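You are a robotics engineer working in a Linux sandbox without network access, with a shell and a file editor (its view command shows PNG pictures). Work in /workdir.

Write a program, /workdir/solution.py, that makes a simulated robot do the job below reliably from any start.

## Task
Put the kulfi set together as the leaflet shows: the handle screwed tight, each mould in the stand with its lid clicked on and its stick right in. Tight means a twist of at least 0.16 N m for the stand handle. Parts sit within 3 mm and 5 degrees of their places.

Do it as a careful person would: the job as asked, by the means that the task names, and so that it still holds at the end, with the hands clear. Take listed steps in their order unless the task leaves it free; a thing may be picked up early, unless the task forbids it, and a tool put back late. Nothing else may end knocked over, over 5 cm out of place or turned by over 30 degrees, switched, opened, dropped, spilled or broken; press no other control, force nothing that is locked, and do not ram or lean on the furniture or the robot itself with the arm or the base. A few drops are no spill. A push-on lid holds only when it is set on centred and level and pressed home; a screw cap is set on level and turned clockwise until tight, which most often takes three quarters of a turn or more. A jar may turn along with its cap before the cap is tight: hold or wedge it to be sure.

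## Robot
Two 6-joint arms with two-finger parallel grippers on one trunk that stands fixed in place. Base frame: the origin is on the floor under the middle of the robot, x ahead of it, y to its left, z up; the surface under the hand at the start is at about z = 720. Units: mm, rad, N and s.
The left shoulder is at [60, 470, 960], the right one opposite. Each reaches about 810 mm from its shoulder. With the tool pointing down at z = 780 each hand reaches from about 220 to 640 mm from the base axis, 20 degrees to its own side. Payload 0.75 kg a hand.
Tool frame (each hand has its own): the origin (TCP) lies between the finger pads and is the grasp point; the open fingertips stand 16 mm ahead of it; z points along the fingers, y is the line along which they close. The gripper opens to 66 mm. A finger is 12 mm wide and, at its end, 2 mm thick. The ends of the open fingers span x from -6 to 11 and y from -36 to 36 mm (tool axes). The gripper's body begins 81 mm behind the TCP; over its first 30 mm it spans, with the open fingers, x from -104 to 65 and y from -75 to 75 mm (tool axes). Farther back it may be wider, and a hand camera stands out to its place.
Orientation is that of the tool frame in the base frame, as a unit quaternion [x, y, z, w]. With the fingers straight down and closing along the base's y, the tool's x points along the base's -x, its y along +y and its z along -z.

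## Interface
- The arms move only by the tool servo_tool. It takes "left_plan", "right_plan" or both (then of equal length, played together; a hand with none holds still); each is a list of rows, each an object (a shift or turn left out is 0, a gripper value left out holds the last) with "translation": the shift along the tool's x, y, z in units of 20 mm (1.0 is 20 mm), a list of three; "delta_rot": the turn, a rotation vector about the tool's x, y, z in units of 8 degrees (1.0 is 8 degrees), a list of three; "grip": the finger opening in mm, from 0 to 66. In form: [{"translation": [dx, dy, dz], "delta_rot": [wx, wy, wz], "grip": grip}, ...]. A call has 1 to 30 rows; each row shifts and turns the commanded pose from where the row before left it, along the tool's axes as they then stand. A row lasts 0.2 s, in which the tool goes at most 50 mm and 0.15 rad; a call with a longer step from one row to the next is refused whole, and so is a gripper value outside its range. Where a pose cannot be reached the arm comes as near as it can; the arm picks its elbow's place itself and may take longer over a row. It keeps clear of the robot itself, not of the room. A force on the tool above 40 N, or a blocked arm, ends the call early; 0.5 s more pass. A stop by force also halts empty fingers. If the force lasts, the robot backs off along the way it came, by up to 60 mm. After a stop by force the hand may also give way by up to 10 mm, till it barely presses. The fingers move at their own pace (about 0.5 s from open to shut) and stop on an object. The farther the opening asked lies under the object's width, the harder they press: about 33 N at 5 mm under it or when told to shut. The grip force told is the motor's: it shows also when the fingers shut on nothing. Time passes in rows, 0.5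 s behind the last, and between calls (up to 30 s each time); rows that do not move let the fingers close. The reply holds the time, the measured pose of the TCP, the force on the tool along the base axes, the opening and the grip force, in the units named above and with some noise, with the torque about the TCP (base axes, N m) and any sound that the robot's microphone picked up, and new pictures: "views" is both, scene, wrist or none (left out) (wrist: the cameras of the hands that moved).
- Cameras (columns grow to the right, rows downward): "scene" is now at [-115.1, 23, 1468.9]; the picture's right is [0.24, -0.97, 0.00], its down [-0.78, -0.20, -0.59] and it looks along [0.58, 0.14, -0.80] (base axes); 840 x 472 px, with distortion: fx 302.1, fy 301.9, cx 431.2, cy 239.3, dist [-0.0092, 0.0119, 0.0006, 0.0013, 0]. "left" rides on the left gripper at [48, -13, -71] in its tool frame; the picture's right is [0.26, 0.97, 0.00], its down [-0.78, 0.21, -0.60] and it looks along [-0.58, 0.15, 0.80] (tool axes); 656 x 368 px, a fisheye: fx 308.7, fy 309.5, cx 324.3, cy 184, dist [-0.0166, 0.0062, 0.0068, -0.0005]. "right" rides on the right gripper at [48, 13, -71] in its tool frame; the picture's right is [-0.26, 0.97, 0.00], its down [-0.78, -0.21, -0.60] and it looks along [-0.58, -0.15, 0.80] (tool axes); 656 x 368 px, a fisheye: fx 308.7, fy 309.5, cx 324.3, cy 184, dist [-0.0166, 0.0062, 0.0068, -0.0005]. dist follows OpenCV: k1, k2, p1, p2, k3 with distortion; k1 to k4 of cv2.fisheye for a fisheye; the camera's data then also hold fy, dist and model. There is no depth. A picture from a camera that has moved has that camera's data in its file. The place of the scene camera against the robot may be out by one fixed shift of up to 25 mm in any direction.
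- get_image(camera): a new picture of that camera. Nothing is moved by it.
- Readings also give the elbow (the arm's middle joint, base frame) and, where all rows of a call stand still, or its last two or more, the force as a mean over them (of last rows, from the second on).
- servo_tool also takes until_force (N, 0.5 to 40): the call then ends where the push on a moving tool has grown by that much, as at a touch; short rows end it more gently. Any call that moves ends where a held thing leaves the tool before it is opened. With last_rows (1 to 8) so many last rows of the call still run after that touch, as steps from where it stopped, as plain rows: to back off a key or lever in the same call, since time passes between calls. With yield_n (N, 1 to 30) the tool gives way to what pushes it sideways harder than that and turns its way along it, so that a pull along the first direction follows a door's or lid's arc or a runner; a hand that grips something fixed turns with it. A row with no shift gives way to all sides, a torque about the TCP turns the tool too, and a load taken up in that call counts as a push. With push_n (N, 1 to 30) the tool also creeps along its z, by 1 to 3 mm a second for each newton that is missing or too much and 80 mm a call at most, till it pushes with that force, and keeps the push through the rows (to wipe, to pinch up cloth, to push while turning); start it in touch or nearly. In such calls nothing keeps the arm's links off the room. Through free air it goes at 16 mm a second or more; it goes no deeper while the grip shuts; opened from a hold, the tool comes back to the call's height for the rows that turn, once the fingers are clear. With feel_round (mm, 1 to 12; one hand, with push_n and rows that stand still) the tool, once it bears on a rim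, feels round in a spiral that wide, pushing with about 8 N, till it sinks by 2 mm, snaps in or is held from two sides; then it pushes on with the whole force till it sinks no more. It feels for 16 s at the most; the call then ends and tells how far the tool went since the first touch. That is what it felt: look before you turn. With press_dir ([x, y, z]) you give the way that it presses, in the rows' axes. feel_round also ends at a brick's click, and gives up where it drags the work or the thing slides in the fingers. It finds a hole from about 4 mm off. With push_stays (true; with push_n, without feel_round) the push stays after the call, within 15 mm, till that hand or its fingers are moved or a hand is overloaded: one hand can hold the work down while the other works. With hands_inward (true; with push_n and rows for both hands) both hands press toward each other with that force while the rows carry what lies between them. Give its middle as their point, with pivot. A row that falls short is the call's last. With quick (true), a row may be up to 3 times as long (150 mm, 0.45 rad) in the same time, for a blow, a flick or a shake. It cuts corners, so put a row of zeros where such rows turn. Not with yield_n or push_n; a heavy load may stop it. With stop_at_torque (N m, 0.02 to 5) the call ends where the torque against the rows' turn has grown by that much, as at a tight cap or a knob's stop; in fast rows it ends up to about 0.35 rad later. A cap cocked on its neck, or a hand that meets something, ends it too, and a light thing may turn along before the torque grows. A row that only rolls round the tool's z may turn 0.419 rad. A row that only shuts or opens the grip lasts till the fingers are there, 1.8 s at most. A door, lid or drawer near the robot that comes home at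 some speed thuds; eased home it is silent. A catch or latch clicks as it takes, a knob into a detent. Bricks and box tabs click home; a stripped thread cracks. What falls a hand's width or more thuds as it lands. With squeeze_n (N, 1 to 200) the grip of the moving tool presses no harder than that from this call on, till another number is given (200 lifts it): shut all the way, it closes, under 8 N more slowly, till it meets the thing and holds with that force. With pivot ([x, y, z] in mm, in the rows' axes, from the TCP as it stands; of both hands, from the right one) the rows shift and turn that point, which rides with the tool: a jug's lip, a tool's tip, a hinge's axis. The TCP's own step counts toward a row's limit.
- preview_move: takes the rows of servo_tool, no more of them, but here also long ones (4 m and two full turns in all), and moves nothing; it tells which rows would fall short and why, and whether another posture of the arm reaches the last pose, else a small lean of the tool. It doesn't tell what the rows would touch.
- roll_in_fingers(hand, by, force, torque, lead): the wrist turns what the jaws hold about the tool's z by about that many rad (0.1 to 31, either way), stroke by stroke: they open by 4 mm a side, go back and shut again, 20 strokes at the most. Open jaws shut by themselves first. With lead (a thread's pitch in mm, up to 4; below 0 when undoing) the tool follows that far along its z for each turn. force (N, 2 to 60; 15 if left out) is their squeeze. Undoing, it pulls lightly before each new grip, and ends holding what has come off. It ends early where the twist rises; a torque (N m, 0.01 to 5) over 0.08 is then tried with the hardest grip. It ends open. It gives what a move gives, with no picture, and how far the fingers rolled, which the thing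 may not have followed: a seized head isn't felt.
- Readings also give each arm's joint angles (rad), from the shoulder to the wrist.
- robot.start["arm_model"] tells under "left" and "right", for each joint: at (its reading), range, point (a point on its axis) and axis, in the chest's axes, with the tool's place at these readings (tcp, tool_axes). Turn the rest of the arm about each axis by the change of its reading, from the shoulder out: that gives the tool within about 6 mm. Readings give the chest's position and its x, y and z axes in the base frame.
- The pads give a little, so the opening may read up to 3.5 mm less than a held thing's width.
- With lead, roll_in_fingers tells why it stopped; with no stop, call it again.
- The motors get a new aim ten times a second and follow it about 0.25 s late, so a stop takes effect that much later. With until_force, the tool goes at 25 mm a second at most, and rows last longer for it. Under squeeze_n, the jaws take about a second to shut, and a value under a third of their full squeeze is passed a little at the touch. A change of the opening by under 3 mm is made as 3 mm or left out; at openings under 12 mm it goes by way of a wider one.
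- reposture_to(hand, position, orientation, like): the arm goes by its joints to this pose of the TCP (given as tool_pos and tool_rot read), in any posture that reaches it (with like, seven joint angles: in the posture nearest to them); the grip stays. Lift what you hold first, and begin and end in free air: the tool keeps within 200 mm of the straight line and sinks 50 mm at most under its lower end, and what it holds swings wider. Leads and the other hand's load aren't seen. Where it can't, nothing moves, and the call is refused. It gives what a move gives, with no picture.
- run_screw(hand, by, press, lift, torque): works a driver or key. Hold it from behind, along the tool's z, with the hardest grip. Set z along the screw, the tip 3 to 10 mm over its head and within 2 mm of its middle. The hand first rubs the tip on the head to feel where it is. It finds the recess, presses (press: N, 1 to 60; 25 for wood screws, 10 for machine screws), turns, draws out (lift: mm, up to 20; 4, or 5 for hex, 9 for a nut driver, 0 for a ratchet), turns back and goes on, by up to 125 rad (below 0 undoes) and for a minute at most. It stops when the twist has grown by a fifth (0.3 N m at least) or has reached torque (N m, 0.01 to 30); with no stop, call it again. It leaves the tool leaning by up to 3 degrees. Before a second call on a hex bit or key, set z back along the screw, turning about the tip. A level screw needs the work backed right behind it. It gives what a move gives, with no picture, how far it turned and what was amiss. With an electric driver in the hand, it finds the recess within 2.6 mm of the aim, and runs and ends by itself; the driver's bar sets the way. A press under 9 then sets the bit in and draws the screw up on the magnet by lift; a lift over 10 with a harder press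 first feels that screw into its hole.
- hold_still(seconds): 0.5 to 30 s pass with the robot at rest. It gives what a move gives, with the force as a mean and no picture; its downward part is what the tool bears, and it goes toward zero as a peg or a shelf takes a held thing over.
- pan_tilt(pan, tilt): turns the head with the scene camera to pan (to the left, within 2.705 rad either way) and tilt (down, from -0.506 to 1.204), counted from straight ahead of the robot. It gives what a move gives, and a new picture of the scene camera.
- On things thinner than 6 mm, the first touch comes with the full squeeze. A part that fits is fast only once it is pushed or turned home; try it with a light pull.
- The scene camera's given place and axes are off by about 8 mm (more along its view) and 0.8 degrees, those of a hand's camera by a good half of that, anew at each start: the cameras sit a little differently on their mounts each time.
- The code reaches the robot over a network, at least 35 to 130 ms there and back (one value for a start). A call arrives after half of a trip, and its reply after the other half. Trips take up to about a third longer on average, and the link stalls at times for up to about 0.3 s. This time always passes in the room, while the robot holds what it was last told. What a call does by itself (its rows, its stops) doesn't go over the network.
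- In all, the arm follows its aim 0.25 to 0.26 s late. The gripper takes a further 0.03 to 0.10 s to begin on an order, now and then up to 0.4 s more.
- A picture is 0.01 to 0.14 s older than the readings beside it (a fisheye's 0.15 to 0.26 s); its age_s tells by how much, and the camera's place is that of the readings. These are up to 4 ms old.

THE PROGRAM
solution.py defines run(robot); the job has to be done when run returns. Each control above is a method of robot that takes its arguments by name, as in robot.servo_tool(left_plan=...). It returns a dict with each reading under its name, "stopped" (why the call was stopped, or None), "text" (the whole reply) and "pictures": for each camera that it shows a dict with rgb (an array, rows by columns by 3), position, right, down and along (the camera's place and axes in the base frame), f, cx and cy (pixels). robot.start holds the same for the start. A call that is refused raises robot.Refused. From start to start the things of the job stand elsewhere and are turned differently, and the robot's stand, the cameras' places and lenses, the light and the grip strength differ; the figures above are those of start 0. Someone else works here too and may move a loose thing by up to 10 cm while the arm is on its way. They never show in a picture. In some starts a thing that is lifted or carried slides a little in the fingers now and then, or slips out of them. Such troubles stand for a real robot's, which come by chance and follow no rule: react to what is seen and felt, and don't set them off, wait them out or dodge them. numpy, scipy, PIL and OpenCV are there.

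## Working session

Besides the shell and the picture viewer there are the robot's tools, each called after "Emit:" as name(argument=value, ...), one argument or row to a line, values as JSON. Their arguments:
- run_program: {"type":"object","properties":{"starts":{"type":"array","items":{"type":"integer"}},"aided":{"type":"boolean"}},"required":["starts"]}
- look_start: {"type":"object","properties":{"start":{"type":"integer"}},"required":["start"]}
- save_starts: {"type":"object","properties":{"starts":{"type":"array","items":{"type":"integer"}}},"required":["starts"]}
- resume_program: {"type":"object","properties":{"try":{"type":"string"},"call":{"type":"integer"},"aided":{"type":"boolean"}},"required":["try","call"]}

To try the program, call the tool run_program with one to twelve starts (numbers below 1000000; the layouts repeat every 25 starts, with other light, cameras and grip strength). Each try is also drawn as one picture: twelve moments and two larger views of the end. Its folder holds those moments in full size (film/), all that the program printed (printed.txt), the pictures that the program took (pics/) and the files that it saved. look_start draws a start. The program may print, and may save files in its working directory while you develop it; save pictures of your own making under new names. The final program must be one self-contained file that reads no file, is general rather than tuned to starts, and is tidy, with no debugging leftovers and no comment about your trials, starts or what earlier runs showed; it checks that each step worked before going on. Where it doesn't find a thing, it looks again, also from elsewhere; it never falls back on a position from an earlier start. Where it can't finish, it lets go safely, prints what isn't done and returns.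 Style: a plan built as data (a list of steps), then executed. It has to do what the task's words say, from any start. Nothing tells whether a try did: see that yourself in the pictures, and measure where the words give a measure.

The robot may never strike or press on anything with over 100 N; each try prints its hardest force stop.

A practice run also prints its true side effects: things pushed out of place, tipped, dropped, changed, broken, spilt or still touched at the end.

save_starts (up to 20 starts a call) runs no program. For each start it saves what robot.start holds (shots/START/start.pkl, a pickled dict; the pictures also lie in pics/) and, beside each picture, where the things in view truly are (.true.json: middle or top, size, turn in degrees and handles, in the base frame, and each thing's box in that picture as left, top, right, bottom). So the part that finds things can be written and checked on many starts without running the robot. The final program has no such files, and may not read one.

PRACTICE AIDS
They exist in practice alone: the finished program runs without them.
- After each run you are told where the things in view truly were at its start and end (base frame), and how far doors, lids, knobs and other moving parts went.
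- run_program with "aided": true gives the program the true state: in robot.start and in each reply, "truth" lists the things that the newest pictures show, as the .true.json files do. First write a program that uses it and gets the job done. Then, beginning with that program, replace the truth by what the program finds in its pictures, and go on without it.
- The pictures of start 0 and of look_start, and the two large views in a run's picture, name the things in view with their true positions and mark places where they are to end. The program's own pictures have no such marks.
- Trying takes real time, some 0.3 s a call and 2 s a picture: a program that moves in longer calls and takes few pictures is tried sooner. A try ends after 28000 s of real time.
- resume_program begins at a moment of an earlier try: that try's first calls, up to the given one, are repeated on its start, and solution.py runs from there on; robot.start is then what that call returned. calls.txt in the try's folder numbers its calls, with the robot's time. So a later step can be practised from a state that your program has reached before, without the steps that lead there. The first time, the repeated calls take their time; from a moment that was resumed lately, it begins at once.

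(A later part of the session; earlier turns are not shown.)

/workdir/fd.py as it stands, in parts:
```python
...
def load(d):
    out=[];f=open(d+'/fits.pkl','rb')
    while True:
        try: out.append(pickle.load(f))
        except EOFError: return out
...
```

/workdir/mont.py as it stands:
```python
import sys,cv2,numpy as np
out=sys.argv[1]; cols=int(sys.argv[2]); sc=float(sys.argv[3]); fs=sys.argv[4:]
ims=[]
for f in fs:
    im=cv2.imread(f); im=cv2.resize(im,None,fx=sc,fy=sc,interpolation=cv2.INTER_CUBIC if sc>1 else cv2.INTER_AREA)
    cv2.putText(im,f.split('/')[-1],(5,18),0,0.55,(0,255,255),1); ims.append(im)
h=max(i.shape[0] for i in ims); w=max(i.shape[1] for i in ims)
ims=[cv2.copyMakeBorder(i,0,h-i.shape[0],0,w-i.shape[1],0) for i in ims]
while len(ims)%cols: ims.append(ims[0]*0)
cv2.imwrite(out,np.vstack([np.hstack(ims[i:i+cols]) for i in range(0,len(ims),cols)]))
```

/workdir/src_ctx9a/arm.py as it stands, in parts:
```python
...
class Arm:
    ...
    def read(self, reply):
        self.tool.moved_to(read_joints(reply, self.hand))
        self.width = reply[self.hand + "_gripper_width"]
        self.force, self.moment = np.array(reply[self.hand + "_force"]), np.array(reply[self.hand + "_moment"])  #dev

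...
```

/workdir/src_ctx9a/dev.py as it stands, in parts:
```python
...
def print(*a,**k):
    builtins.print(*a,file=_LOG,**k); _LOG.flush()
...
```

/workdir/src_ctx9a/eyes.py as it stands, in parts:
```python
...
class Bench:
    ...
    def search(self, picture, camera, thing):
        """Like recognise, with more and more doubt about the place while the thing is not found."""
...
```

```bash
cd /workdir
cat t50.py; cat src/eyes.py; awk 'NR%25==0' runs/037_start98/calls.txt | tr '\n' ';'
```

```text
"""t50.py RUNDIR t0 t1 [scale cols]: montage of a clean run's pictures between two robot times"""
import sys,glob,cv2,numpy as np
run,t0,t1=sys.argv[1],float(sys.argv[2]),float(sys.argv[3]); sc=float(sys.argv[4]) if len(sys.argv)>4 else .33; cols=int(sys.argv[5]) if len(sys.argv)>5 else 6
C=[l.split() for l in open(run+'/calls.txt')]; C=[(int(c[0]),float(c[1])) for c in C if c[3] in('get_image','pan_tilt')]
P=sorted(glob.glob(run+'/pics/*.png'),key=lambda p:int(p.split('/')[-1].split('_')[0]))[3:]
tiles=[]
for (n,t),p in zip(C,P):
    if t0<=t<=t1:
        im=cv2.resize(cv2.imread(p),None,fx=sc,fy=sc,interpolation=cv2.INTER_AREA); im=cv2.resize(im,(int(656*sc),int(368*sc)))
        tiles.append(cv2.putText(im,'%ds %s'%(t,p.split('/')[-1][:5]),(2,12),0,.42,(0,255,255),1))
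while len(tiles)%cols: tiles.append(0*tiles[0])
cv2.imwrite('v/a.png',np.vstack([np.hstack(tiles[i:i+cols]) for i in range(0,len(tiles),cols)])); print(len(C),len(P),len(tiles))
from room import *  #dev
# ---------------------------------------------------------------- keeping track with the hand cameras

# Doubt about a pose, in its parent's axes: three shifts and three turns.
SLID = np.array([1.0, 1.0, 0.01, 1e-4, 1e-4, 0.03])
IN_FINGERS = np.array([1.0, 0.3, 1.0, 0.012, 0.03, 0.012])
LOOSE = np.array([1.0, 1.0, 1.0, 0.015, 0.015, 1e-4])
SET_IN = np.array([0.6, 0.6, 2.0, 0.01, 0.01, 1e-4])


class Bench:
    """The arms, the things before them and what has been heard."""

    def __init__(self, robot):
        self.robot, self.world, self.heard = robot, World(), ""
        self.inventory = [Thing(self.world, kind) for kind in KINDS for _ in range(kind.count)]
        self.stand, self.handle = self.inventory[:2]
        self.arms = [Arm(robot, self.world, hand, self.read) for hand in HANDS]
        self.finger_views = dict.fromkeys(HANDS, 0)
        for arm in self.arms:
            arm.stay()

    def read(self, reply):
        for arm in self.arms:
            arm.read(reply)
        self.heard += str(reply.get("heard") or "")
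        self.dev_read(reply)  #dev

    def other(self, arm):
        return self.arms[1 - self.arms.index(arm)]

    def holder(self):
        return next((arm for arm in self.arms if arm.held), None)

    @property
    def free_arms(self):
        return [arm for arm in self.arms if not arm.held]

    @property
    def missing(self):
        return [thing for thing in self.inventory if not thing.found]

    @property
    def things(self):
        """The things whose places are known."""
        return [t for t in self.inventory if t.found and (self.stand.found or not t.rides_on(self.stand.frame))]

    def space(self, arm=None, without=(), balls=()):
        """The things that stay where they are and, given an arm, the other arm; over all that may be anywhere."""
        riding = [t for t in self.things if arm and t.rides_on(arm.tool)]
        balls = [*balls] + [arm_cloud(a.hand, a.joints, a.width) for a in self.arms if arm and a is not arm]
        unsure = [max(apply(t.at, t.kind.cloud)[:, 2].max(), TABLE_Z + t.kind.height) + 25 for t in self.inventory
                  if t.kind.support and not (t.seen and t in self.things)]
        return Space([t for t in self.things if t not in without and t not in riding], balls, max([TABLE_Z] + unsure))

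    def blockers(self, camera, thing):
        back = inv(camera)
        hands = [(shape, back @ arm.at, 1.0) for arm in self.arms for shape in (finger_solids(round(arm.width)), BODY)
                 if shape is not BODY or np.linalg.norm(arm.camera.at[:3, 3] - camera[:3, 3]) > 1]
        others = [(t.kind.shape, back @ t.at, 0.3) for t in self.things if t is not thing]
        return hands + [(PLATFORM, back, 0.0)] + others

    def recognise(self, picture, camera, thing, extra=0.0):
        """Take in where a picture shows a thing: True, False if it is not there, None if it cannot tell."""
        T, J, cov = self.world.expect(camera, thing.frame)
        tries, fewest_edges = (8, 120) if thing.kind is STAND else (4, 22)
        fit = locate(picture, thing.kind.shape, T, cov, self.blockers(camera.at, thing), tries)
        if not fit or fit.count < fewest_edges:
            return None
        found = camera.at @ fit.T
        twin = any(np.linalg.norm(found[:3, 3] - t.at[:3, 3]) < 2 * thing.kind.radius
                   for t in self.things if t.kind is thing.kind and t is not thing)
        good = bool(fit.support - fit.luck > thing.kind.support + extra and fit.surprise < 30 and not twin)
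        self.dev_fit(picture, thing, fit, good, T, cov, camera)  #dev
        if good:
            thing.seen = True
            self.world.learn(J, cov, difference(fit.T, T), fit.information)
        return good

    def search(self, picture, camera, thing):
        """Like recognise, with more and more doubt about the place while the thing is not found."""
        seen = self.recognise(picture, camera, thing)
        for scale in (3, 10):
            if seen is False:
                cov = self.world.cov.copy()
                self.doubt(thing, scale)
                seen = bool(self.recognise(picture, camera, thing, 0.04))
                if not seen:
                    self.world.cov = cov
        return seen

    def doubt(self, thing, scale=1.0):
        held = isinstance(thing.frame.parent, Tool)
        flat = thing.frame.parent is self.world.table and (thing.kind is not STICK or lies(thing.at))
        thing.frame.loosen(scale * (IN_FINGERS if held else SLID if flat else LOOSE), thing.kind.grip_height)

    def look(self, arm, *wanted):
        """Take a picture with a hand camera; tells for each wanted thing whether it was seen."""
        picture = Picture(self.robot.get_image(camera=arm.hand)["pictures"][arm.hand])
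        self.dev_picture(picture, arm)  #dev
        if self.finger_views[arm.hand] < 4 and arm.width > 60:
            self.finger_views[arm.hand] += 1
            T, J, cov = self.world.expect(arm.camera, arm.tool)
            fit = locate(picture, finger_edges(arm.width), T, cov, [])
            if fit and fit.support > 0.6:
                self.world.learn(J, cov, difference(fit.T, T), fit.information)
        seen = {}
        for thing in sorted(self.things, key=lambda t: (t.kind is not STAND, t not in wanted)):
            if thing in wanted:
                seen[thing] = self.search(picture, arm.camera, thing)
            elif thing.kind.support and np.linalg.norm(thing.at[:3, 3] - arm.camera.at[:3, 3]) < 400:
                self.recognise(picture, arm.camera, thing, 0.03)
        self.dev_looked(arm, wanted)  #dev
        return [seen.get(thing) for thing in wanted]
25 64.4 s servo_tool;50 102.1 s servo_tool;75 142.4 s servo_tool;100 198.4 s servo_tool;125 251.1 s servo_tool;150 288.2 s get_image;175 323.4 s get_image;200 359.6 s servo_tool;225 393.9 s servo_tool;250 432.2 s servo_tool;275 472.7 s servo_tool;300 503.4 s servo_tool;325 543.0 s servo_tool;350 579.9 s servo_tool;375 620.2 s servo_tool;400 658.8 s servo_tool;425 699.3 s servo_tool;450 737.1 s servo_tool;475 771.1 s servo_tool;500 803.5 s get_image;525 845.1 s servo_tool;550 872.4 s servo_tool;575 903.9 s servo_tool;
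```

View /workdir/runs/037_start98/film.png

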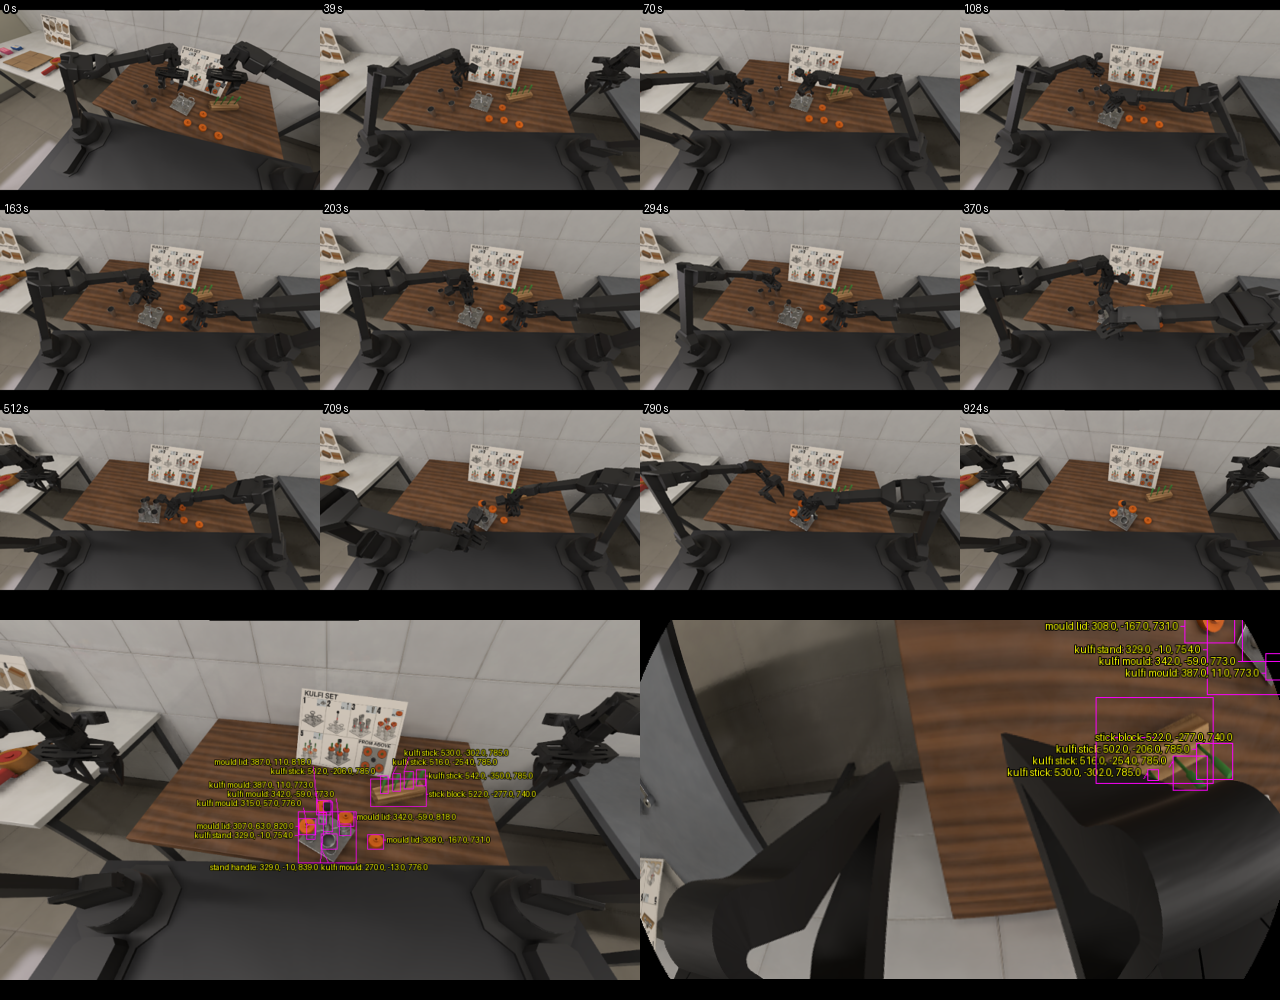

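```bash
cd /workdir && python3 t50.py runs/037_start98 560 740 0.45 6
```

```text
183 183 36
```

View /workdir/v/a.png

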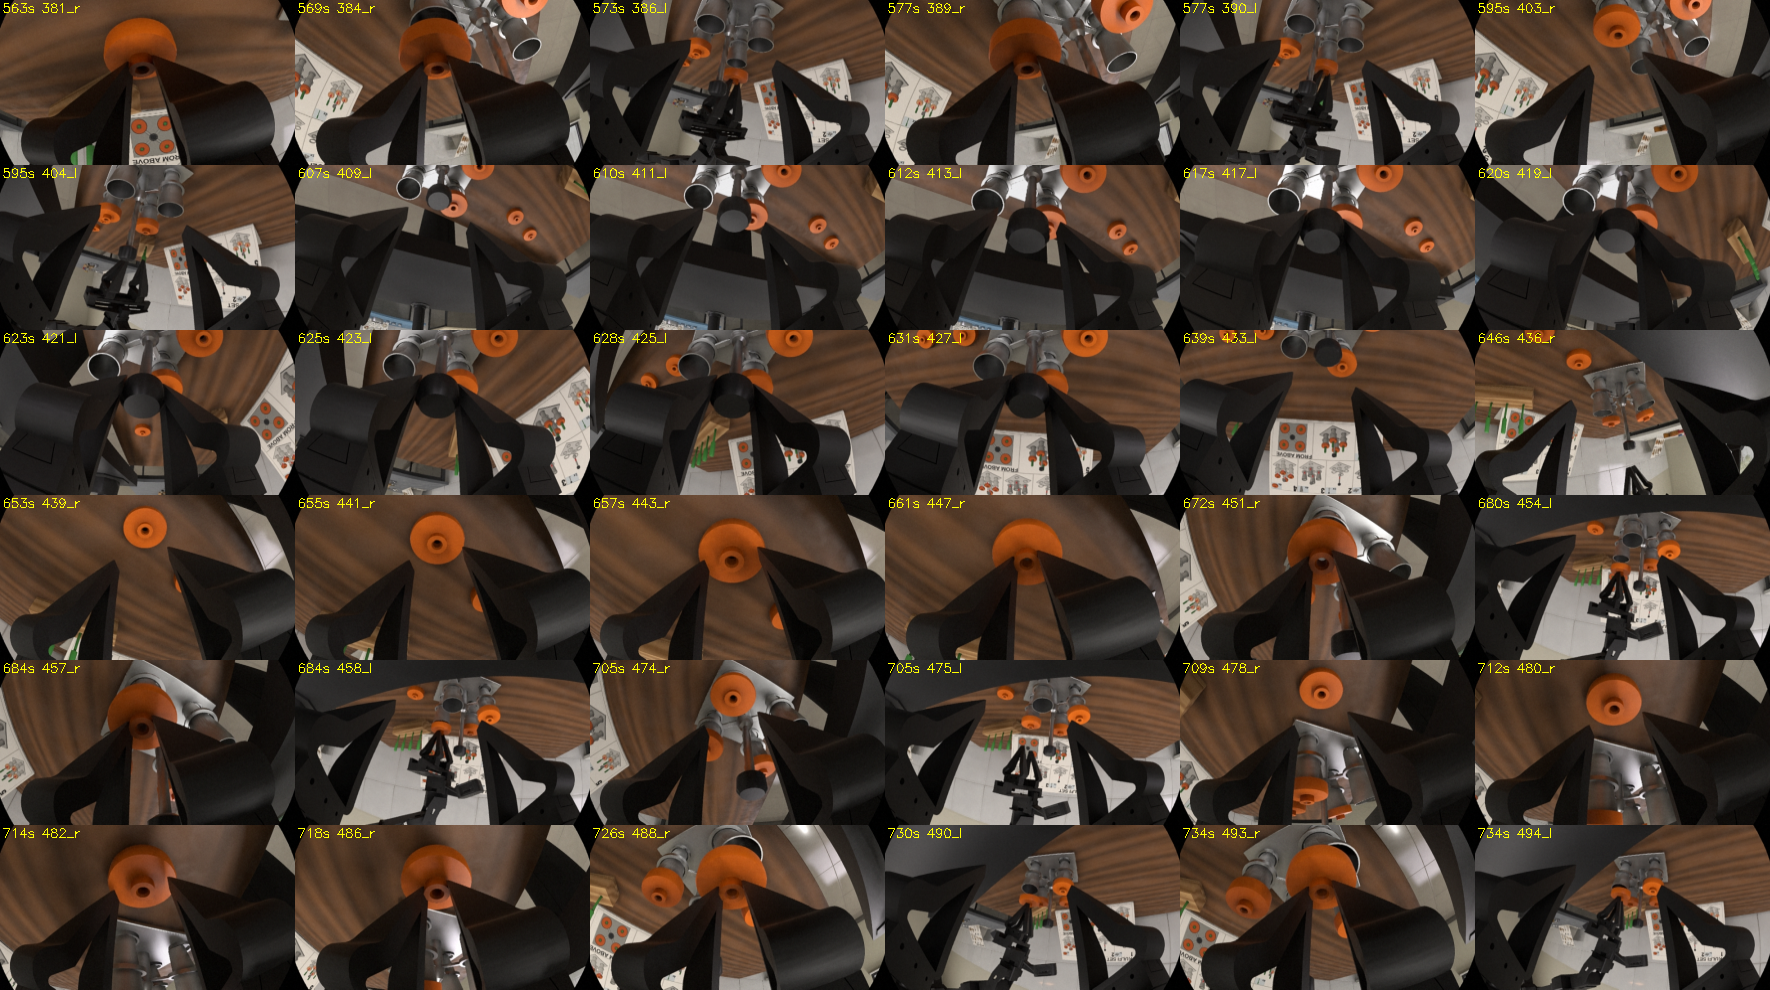

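```bash
cd /workdir && P=runs/037_start98/pics; python3 mont.py v/a.png 3 1 $P/436_r*.png $P/454_l*.png $P/475_l*.png $P/478_r*.png $P/480_r*.png $P/486_r*.png $P/488_r*.png $P/490_l*.png $P/494_l*.png $(ls $P/*.png | awk -F/ '{split($NF,a,"_"); if (a[1]>494 && a[1]<512) print}' | head -3)
```

```text
(no output)
```

View /workdir/v/a.png

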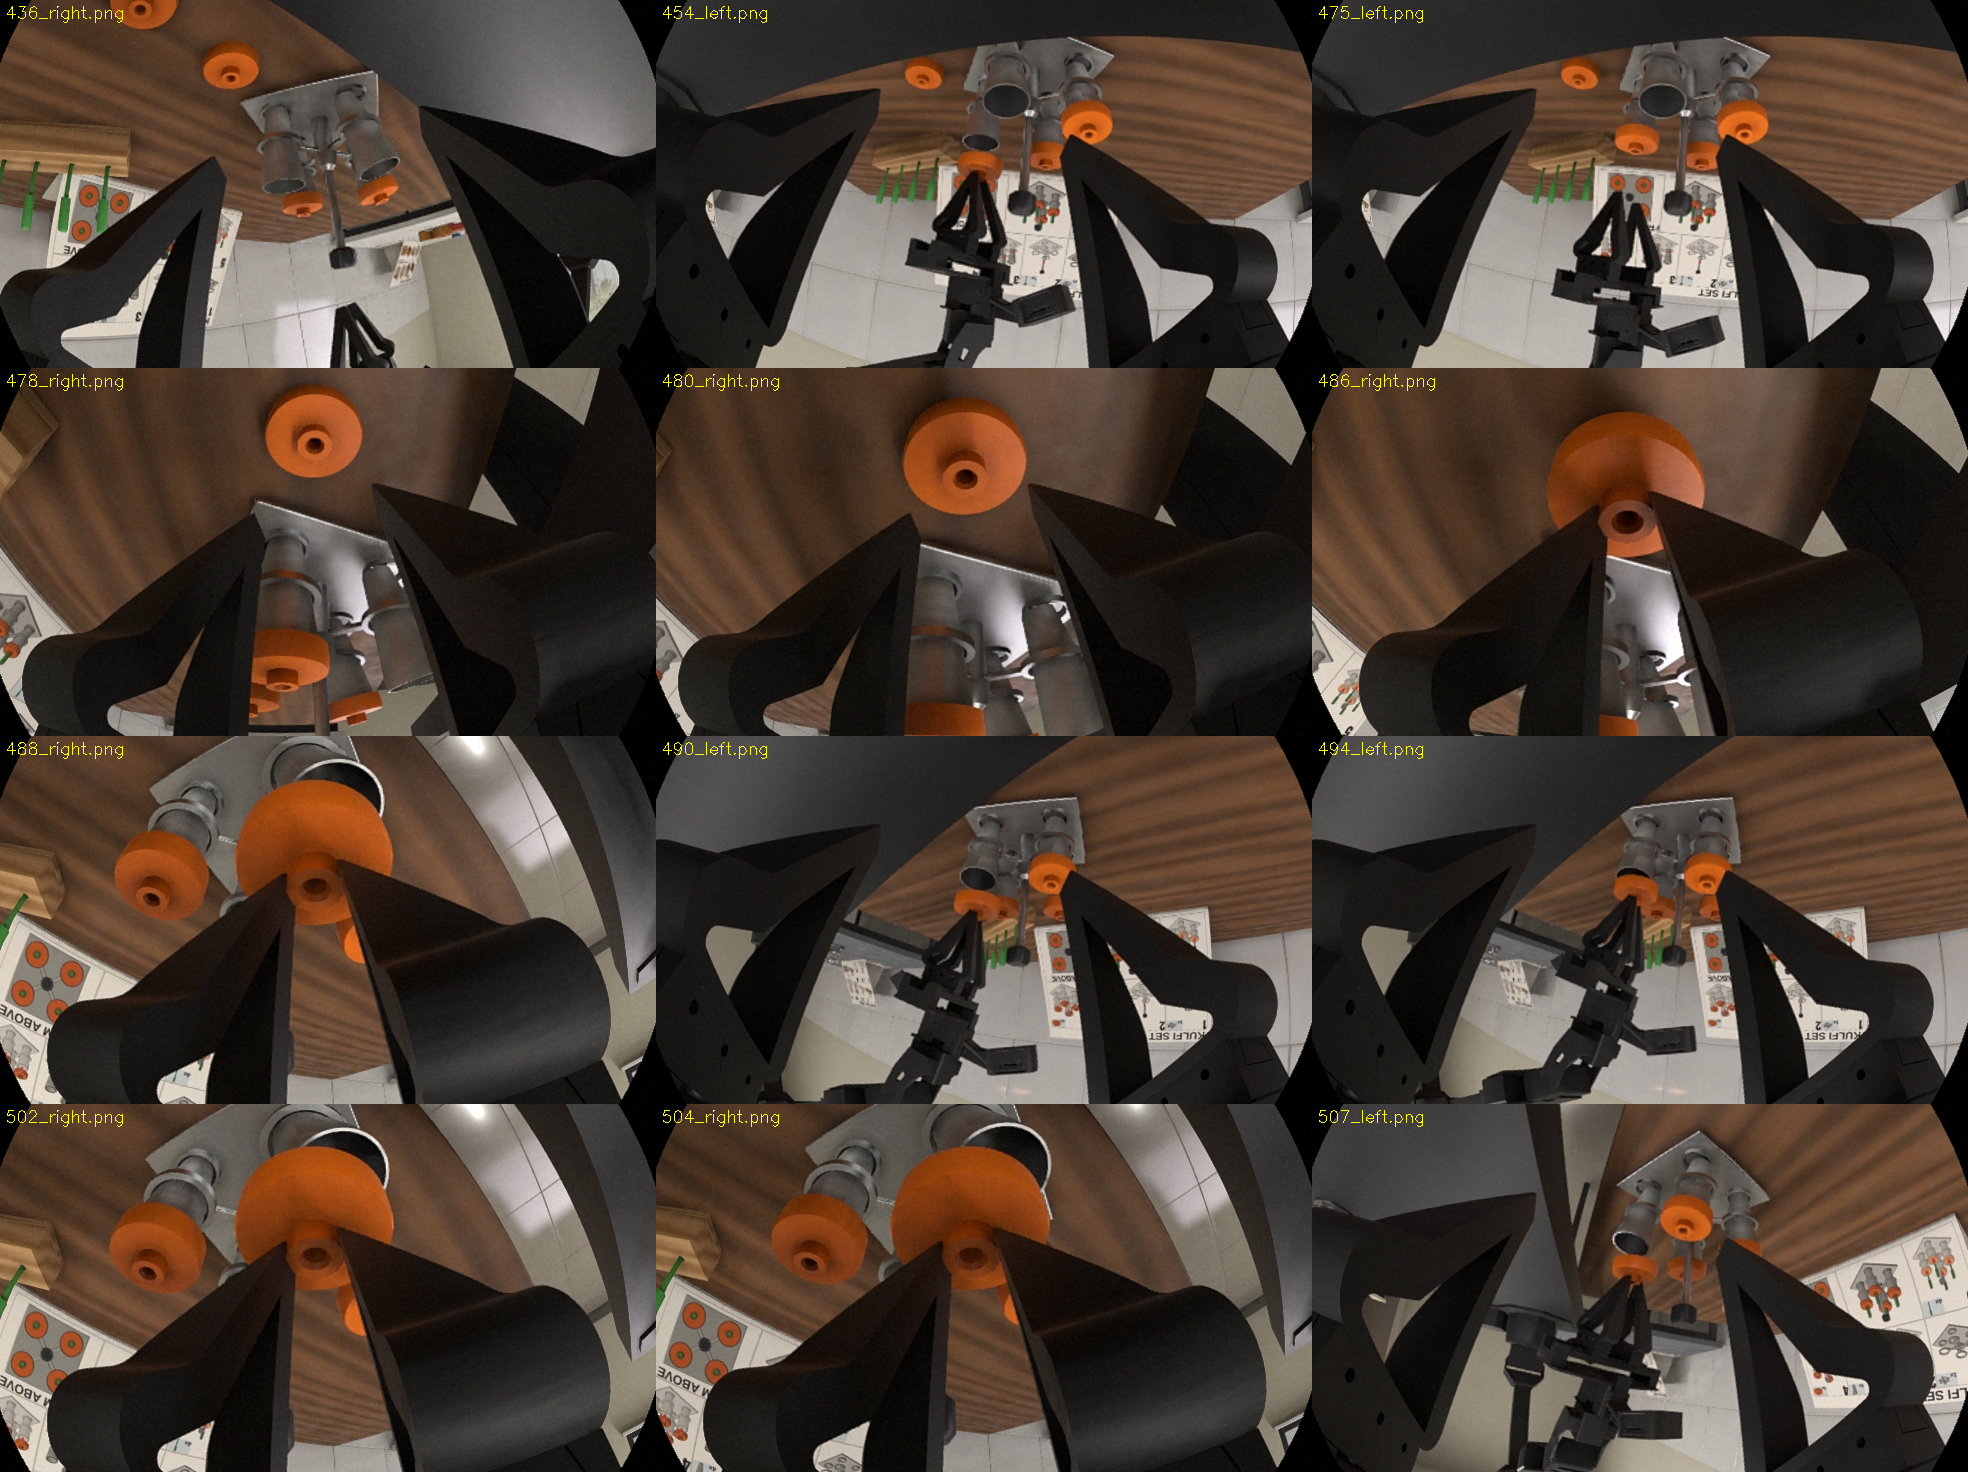

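```bash
cd /workdir && python3 - <<'E'
import cv2,glob,numpy as np
P='runs/037_start98/pics/'
def g(n,x0,y0,w,h):
    im=cv2.imread(glob.glob(P+'%d_*.png'%n)[0])[y0:y0+h,x0:x0+w]
    im=cv2.resize(im,(660,440),interpolation=cv2.INTER_CUBIC); im=np.clip(255*(im/255.)**0.7,0,255).astype(np.uint8)
    return cv2.putText(im,str(n),(5,20),0,.7,(0,255,255),2)
T=[g(404,200,0,270,180),g(409,190,0,270,180),g(413,190,0,330,220),g(417,190,0,330,220),g(421,190,0,330,220),g(427,190,0,330,220),g(433,190,0,270,180),g(436,200,60,270,180),g(454,250,20,270,180)]
cv2.imwrite('v/a.png',np.vstack([np.hstack(T[i:i+3]) for i in (0,3,6)]))
E
sed -n 408,437p runs/037_start98/calls.txt | tr '\n' ';'
```

```text
408 680.5 s servo_tool;409 680.5 s get_image;410 682.6 s servo_tool;411 684.0 s servo_tool;412 684.0 s get_image;413 684.3 s get_image;414 685.8 s servo_tool;415 687.2 s servo_tool;416 688.5 s servo_tool;417 689.9 s servo_tool;418 691.2 s servo_tool;419 692.6 s servo_tool;420 693.7 s servo_tool;421 694.9 s servo_tool;422 695.8 s servo_tool;423 697.0 s servo_tool;424 698.1 s servo_tool;425 699.3 s servo_tool;426 701.6 s servo_tool;427 702.6 s servo_tool;428 705.1 s servo_tool;429 705.2 s get_image;430 705.5 s get_image;431 709.5 s servo_tool;432 709.5 s get_image;433 711.9 s servo_tool;434 712.0 s get_image;435 713.9 s servo_tool;436 714.0 s get_image;437 715.3 s servo_tool;
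```

View /workdir/v/a.png

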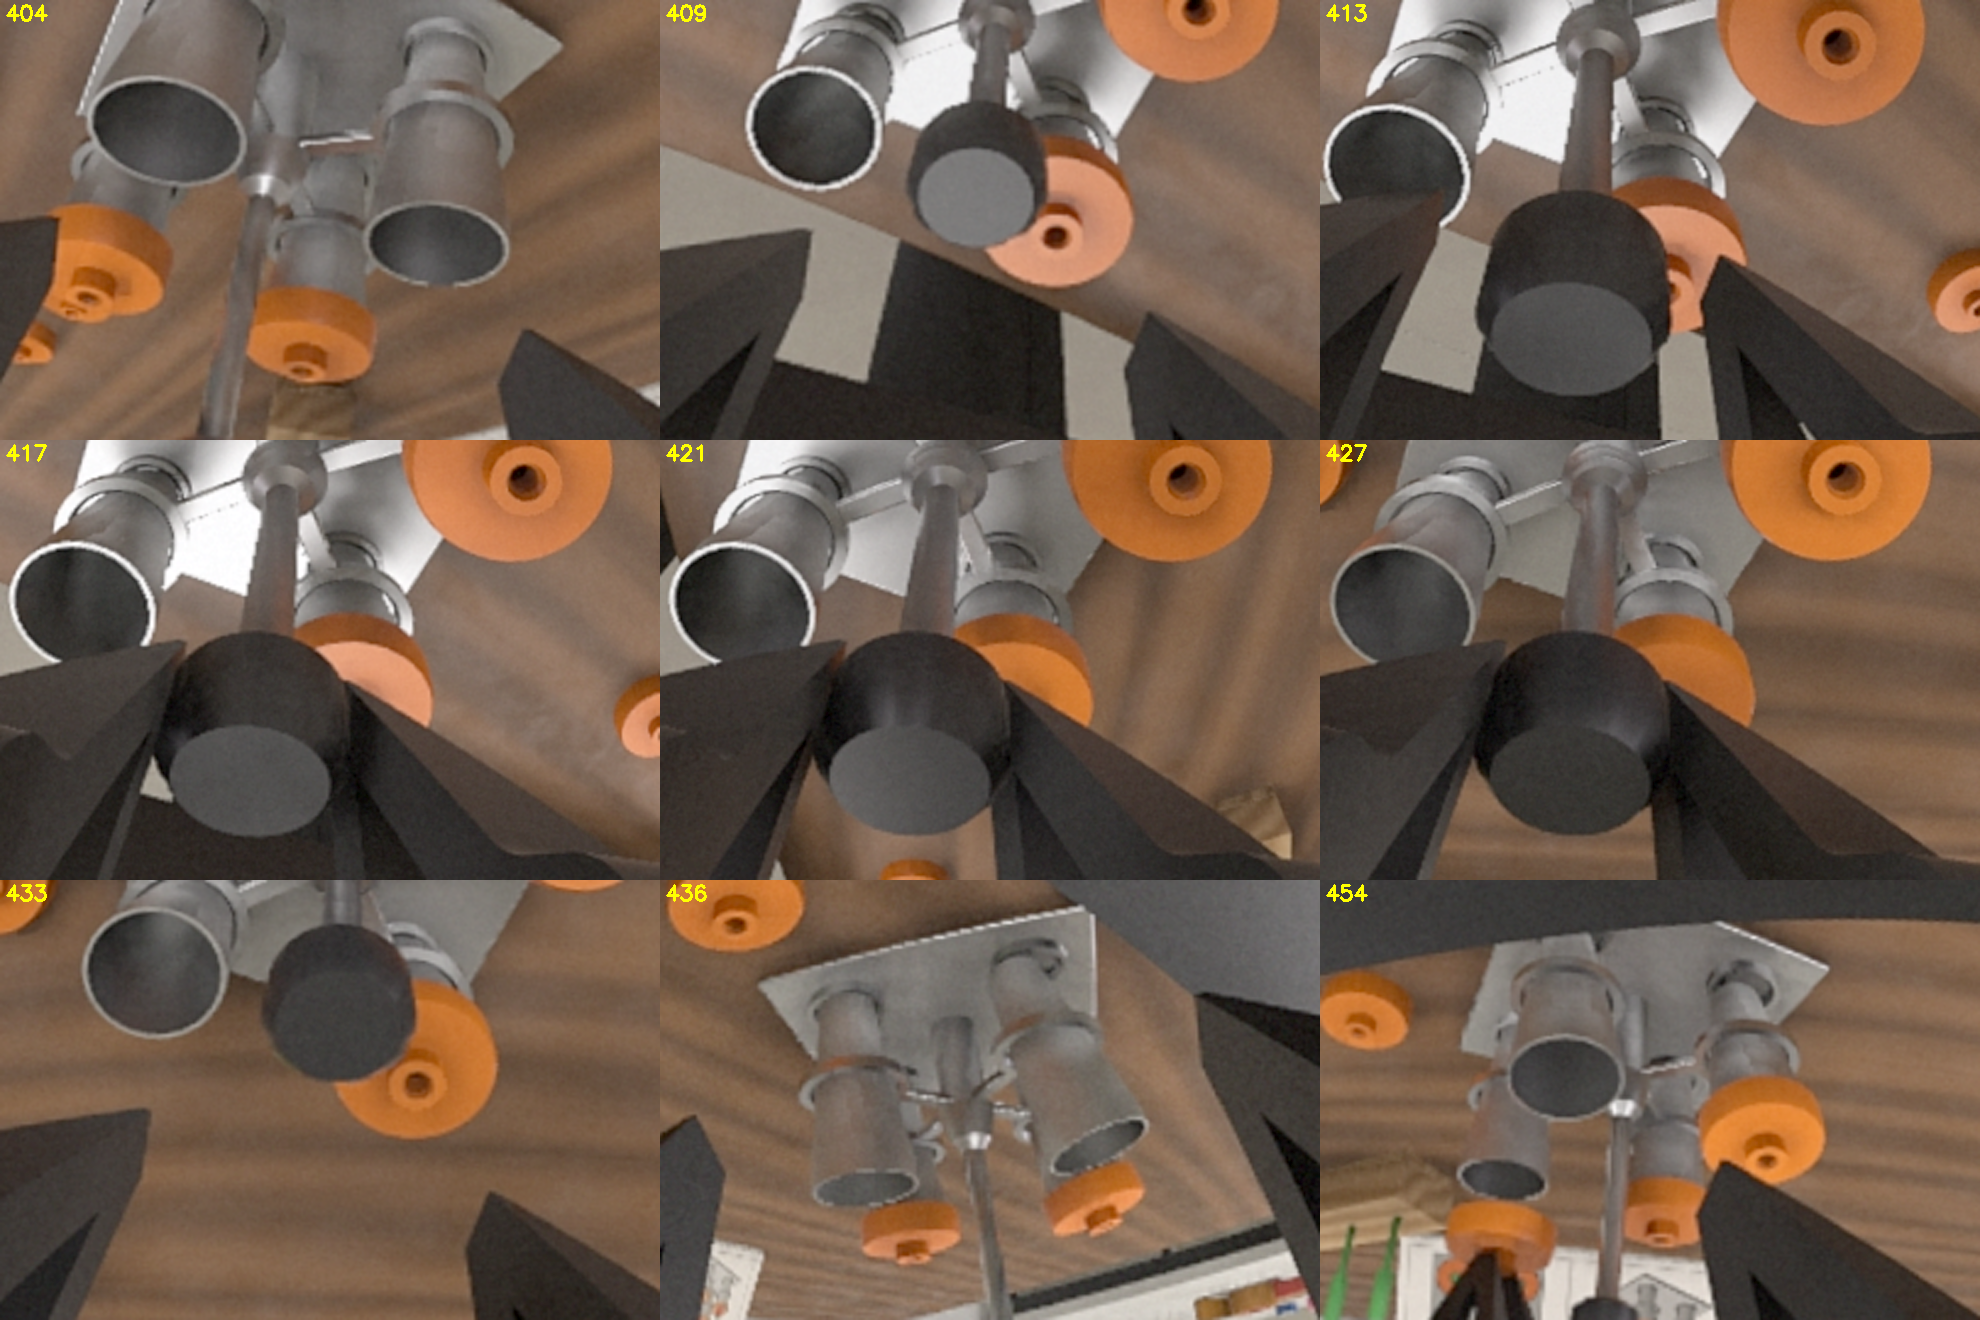

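```bash
cd /workdir && awk '$2>610 && $2<655' runs/037_start98/calls.txt | tr '\n' ';'; ls runs/037_start98/pics | awk -F_ '$1>=425 && $1<=437'; python3 - <<'E'
import json,glob
for n in (413,417,419,421,423,425,427,433):
    d=json.load(open(glob.glob('/workdir/runs/037_start98/pics/%d_left.json'%n)[0])); print(n,{k:d[k] for k in ('position','along','right') if k in d})
E
P=runs/037_start98/pics; python3 mont.py v/a.png 2 1.4 $P/409_l*.png $P/411_l*.png $P/427_l*.png $P/433_l*.png
```

```text
367 610.3 s servo_tool;368 610.4 s get_image;369 612.3 s servo_tool;370 612.3 s get_image;371 613.9 s servo_tool;372 615.9 s servo_tool;373 617.4 s servo_tool;374 617.5 s get_image;375 620.2 s servo_tool;376 620.3 s get_image;377 623.0 s servo_tool;378 623.1 s get_image;379 625.8 s servo_tool;380 625.8 s get_image;381 628.6 s servo_tool;382 628.7 s get_image;383 631.4 s servo_tool;384 631.4 s get_image;385 634.1 s servo_tool;386 635.5 s servo_tool;387 636.8 s servo_tool;388 639.4 s servo_tool;389 639.4 s get_image;390 645.4 s servo_tool;391 646.8 s servo_tool;392 646.8 s get_image;393 652.1 s servo_tool;394 653.1 s servo_tool;395 653.1 s get_image;425_left.json
425_left.png
427_left.json
427_left.png
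433_left.json
433_left.png
436_right.json
436_right.png
413 {'position': [426.1, 118.2, 954.7], 'along': [-0.7309, -0.1701, -0.661], 'right': [0.3224, -0.9397, -0.1145]}
417 {'position': [428.6, 115.7, 969.9], 'along': [-0.7483, -0.1469, -0.6469], 'right': [0.3164, -0.9361, -0.1534]}
419 {'position': [404.2, 122.3, 964.2], 'along': [-0.5435, -0.4879, -0.6831], 'right': [0.7446, -0.6559, -0.1239]}
421 {'position': [370.0, 117.1, 968.3], 'along': [-0.1991, -0.6843, -0.7015], 'right': [0.977, -0.1941, -0.0879]}
423 {'position': [334.4, 94.7, 970.1], 'along': [0.2019, -0.6794, -0.7055], 'right': [0.9422, 0.3312, -0.0494]}
425 {'position': [302.3, 58.0, 972.7], 'along': [0.5382, -0.4731, -0.6976], 'right': [0.6441, 0.7646, -0.0214]}
427 {'position': [283.1, 8.3, 970.3], 'along': [0.7253, -0.1321, -0.6756], 'right': [0.1773, 0.9842, -0.0021]}
433 {'position': [278.0, 12.4, 1015.5], 'along': [0.7392, -0.1153, -0.6635], 'right': [0.171, 0.9851, 0.0194]}
```

View /workdir/v/a.png

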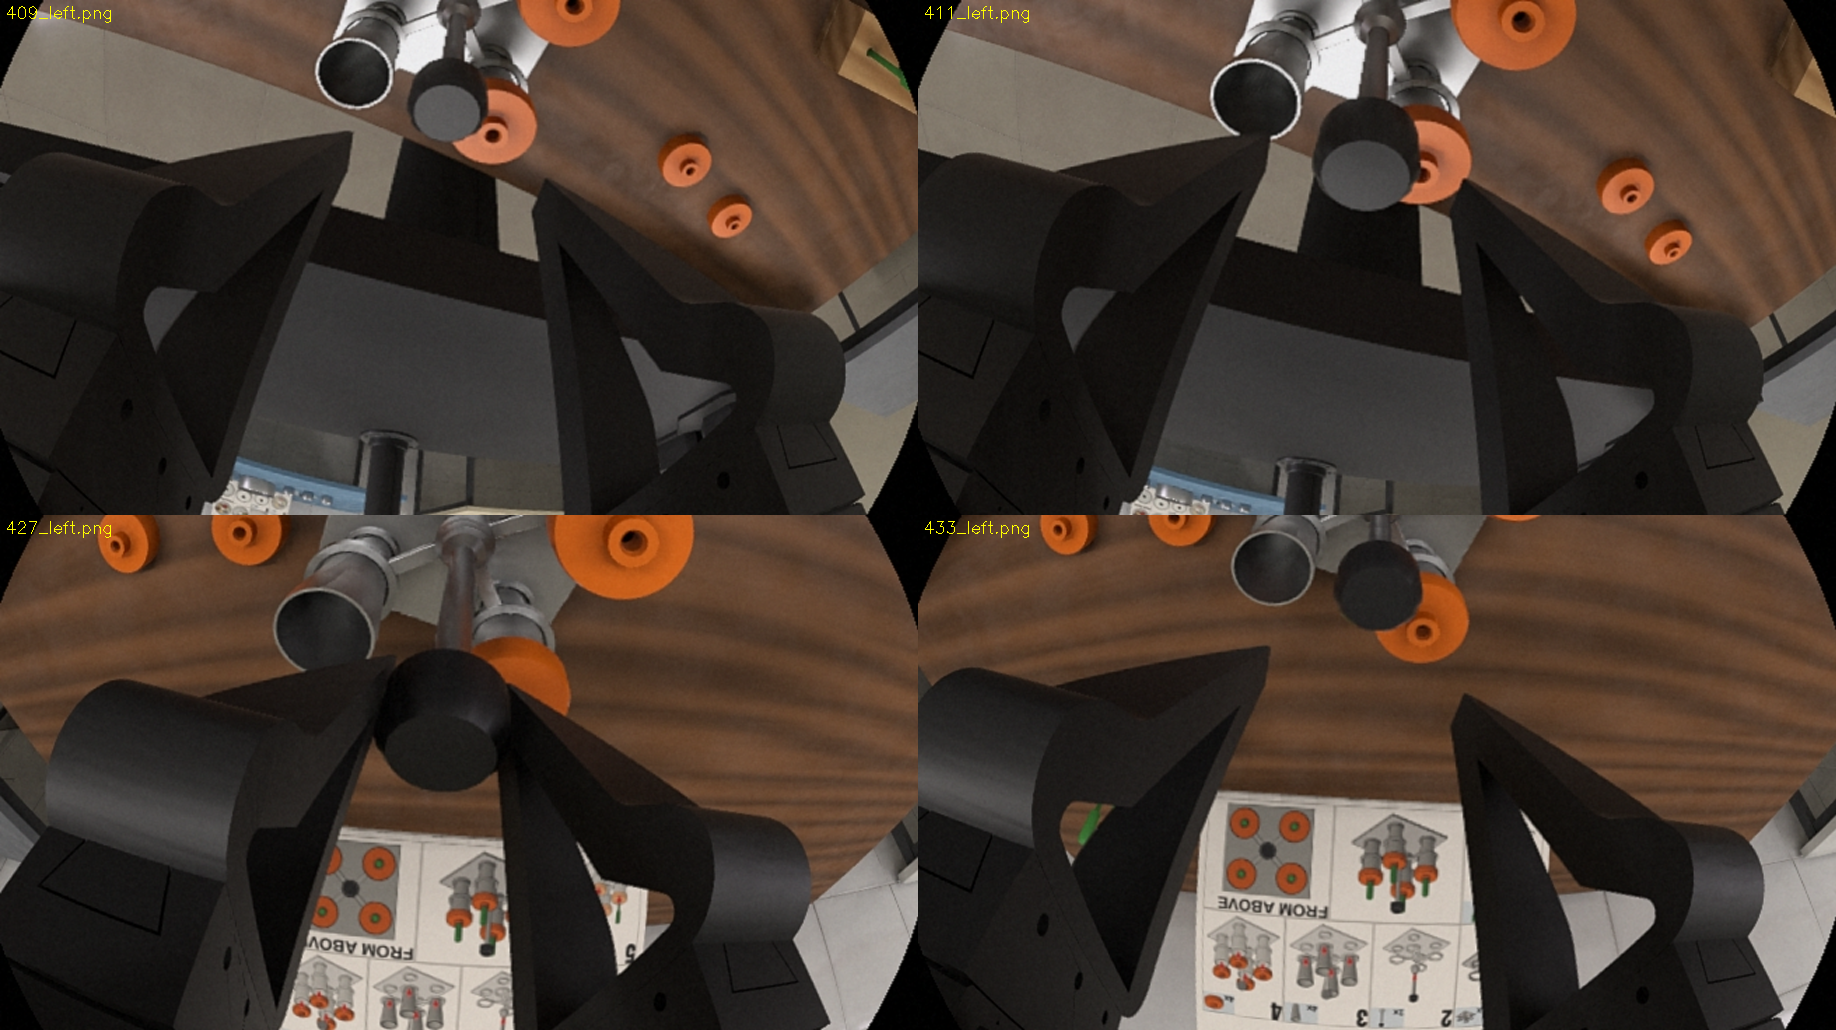

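```bash
cd /workdir; cat > t53.py <<'E'
"""t53.py RUN..: hand against stand at release"""
import re,glob,sys,numpy as np
np.set_printoptions(precision=1,suppress=True,linewidth=160)
for run in sys.argv[1:]:
    a=[]
    for f in sorted(glob.glob('runs/%s_start*/log.txt'%run)):
        L=open(f).read().split('\n')
        for i,l in enumerate(L):
            m=re.match(r'down t (\S+) tcp \[(.*?)\] F \[(.*?)\].* w (\S+) lag \[(.*?)\]',l)
            if m and float(m[4])>20:
                tcp=np.array(m[2].split(),float)
                for k in L[i+1:i+14]:
                    e=re.search(r"'est', \[(.*?)\]",k)
                    if e:
                        est=np.array(e[1].split(','),float); d=tcp-est
                        a.append([np.hypot(*d[:2]),d[2]+34,*np.array(m[3].split(),float)]); break
    a=np.array(a); print(run,len(a)); print(np.sort(a[:,0])); print(np.percentile(a,[0,10,50,90,100],axis=0))
E
python3 t53.py 027 031 036
```

```text
027 33
[0.1 0.7 0.9 0.9 1.1 1.2 1.2 1.2 1.3 1.3 1.4 1.5 1.6 1.8 1.9 2.1 2.1 2.2 2.4 2.9 3.2 3.2 3.9 4.3 4.6 4.8 4.9 5.2 5.2 5.3 5.4 5.6 6.5]
[[  0.1 173.9 -16.6 -16.1  -1.9]
 [  1.  174.5 -11.9 -13.7   0.4]
 [  2.1 175.9  -7.3   7.6   4. ]
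 [  5.2 177.1   3.7  16.    9.7]
 [  6.5 178.9   7.   19.   14.9]]
031 18
[0.5 0.8 0.9 1.1 1.4 1.6 1.9 2.2 2.2 2.9 2.9 3.1 4.3 4.4 4.5 4.9 5.5 5.8]
[[  0.5 173.1 -14.5 -15.2  -0.6]
 [  0.9 174.3 -12.6 -14.3   0.5]
 [  2.6 175.8  -9.1   7.7   3. ]
 [  5.1 177.1   8.3  18.2   6.9]
 [  5.8 177.8   9.1  20.8   9.6]]
036 36
[0.2 0.3 0.7 0.9 1.  1.1 1.1 1.3 1.6 1.6 1.7 1.8 2.1 2.2 2.5 2.6 2.9 3.  3.1 3.2 3.5 3.7 4.1 4.2 4.3 4.5 4.5 5.1 5.3 5.4 5.5 5.5 6.8 8.  8.2 9.2]
[[  0.2 172.4 -14.8 -18.3  -0.5]
 [  0.9 174.3 -11.4 -16.9   0.4]
 [  3.  176.   -9.2 -11.8   2.6]
 [  6.1 177.5   0.2  14.3   9.8]
 [  9.2 178.4   7.5  19.4  15.5]]
```

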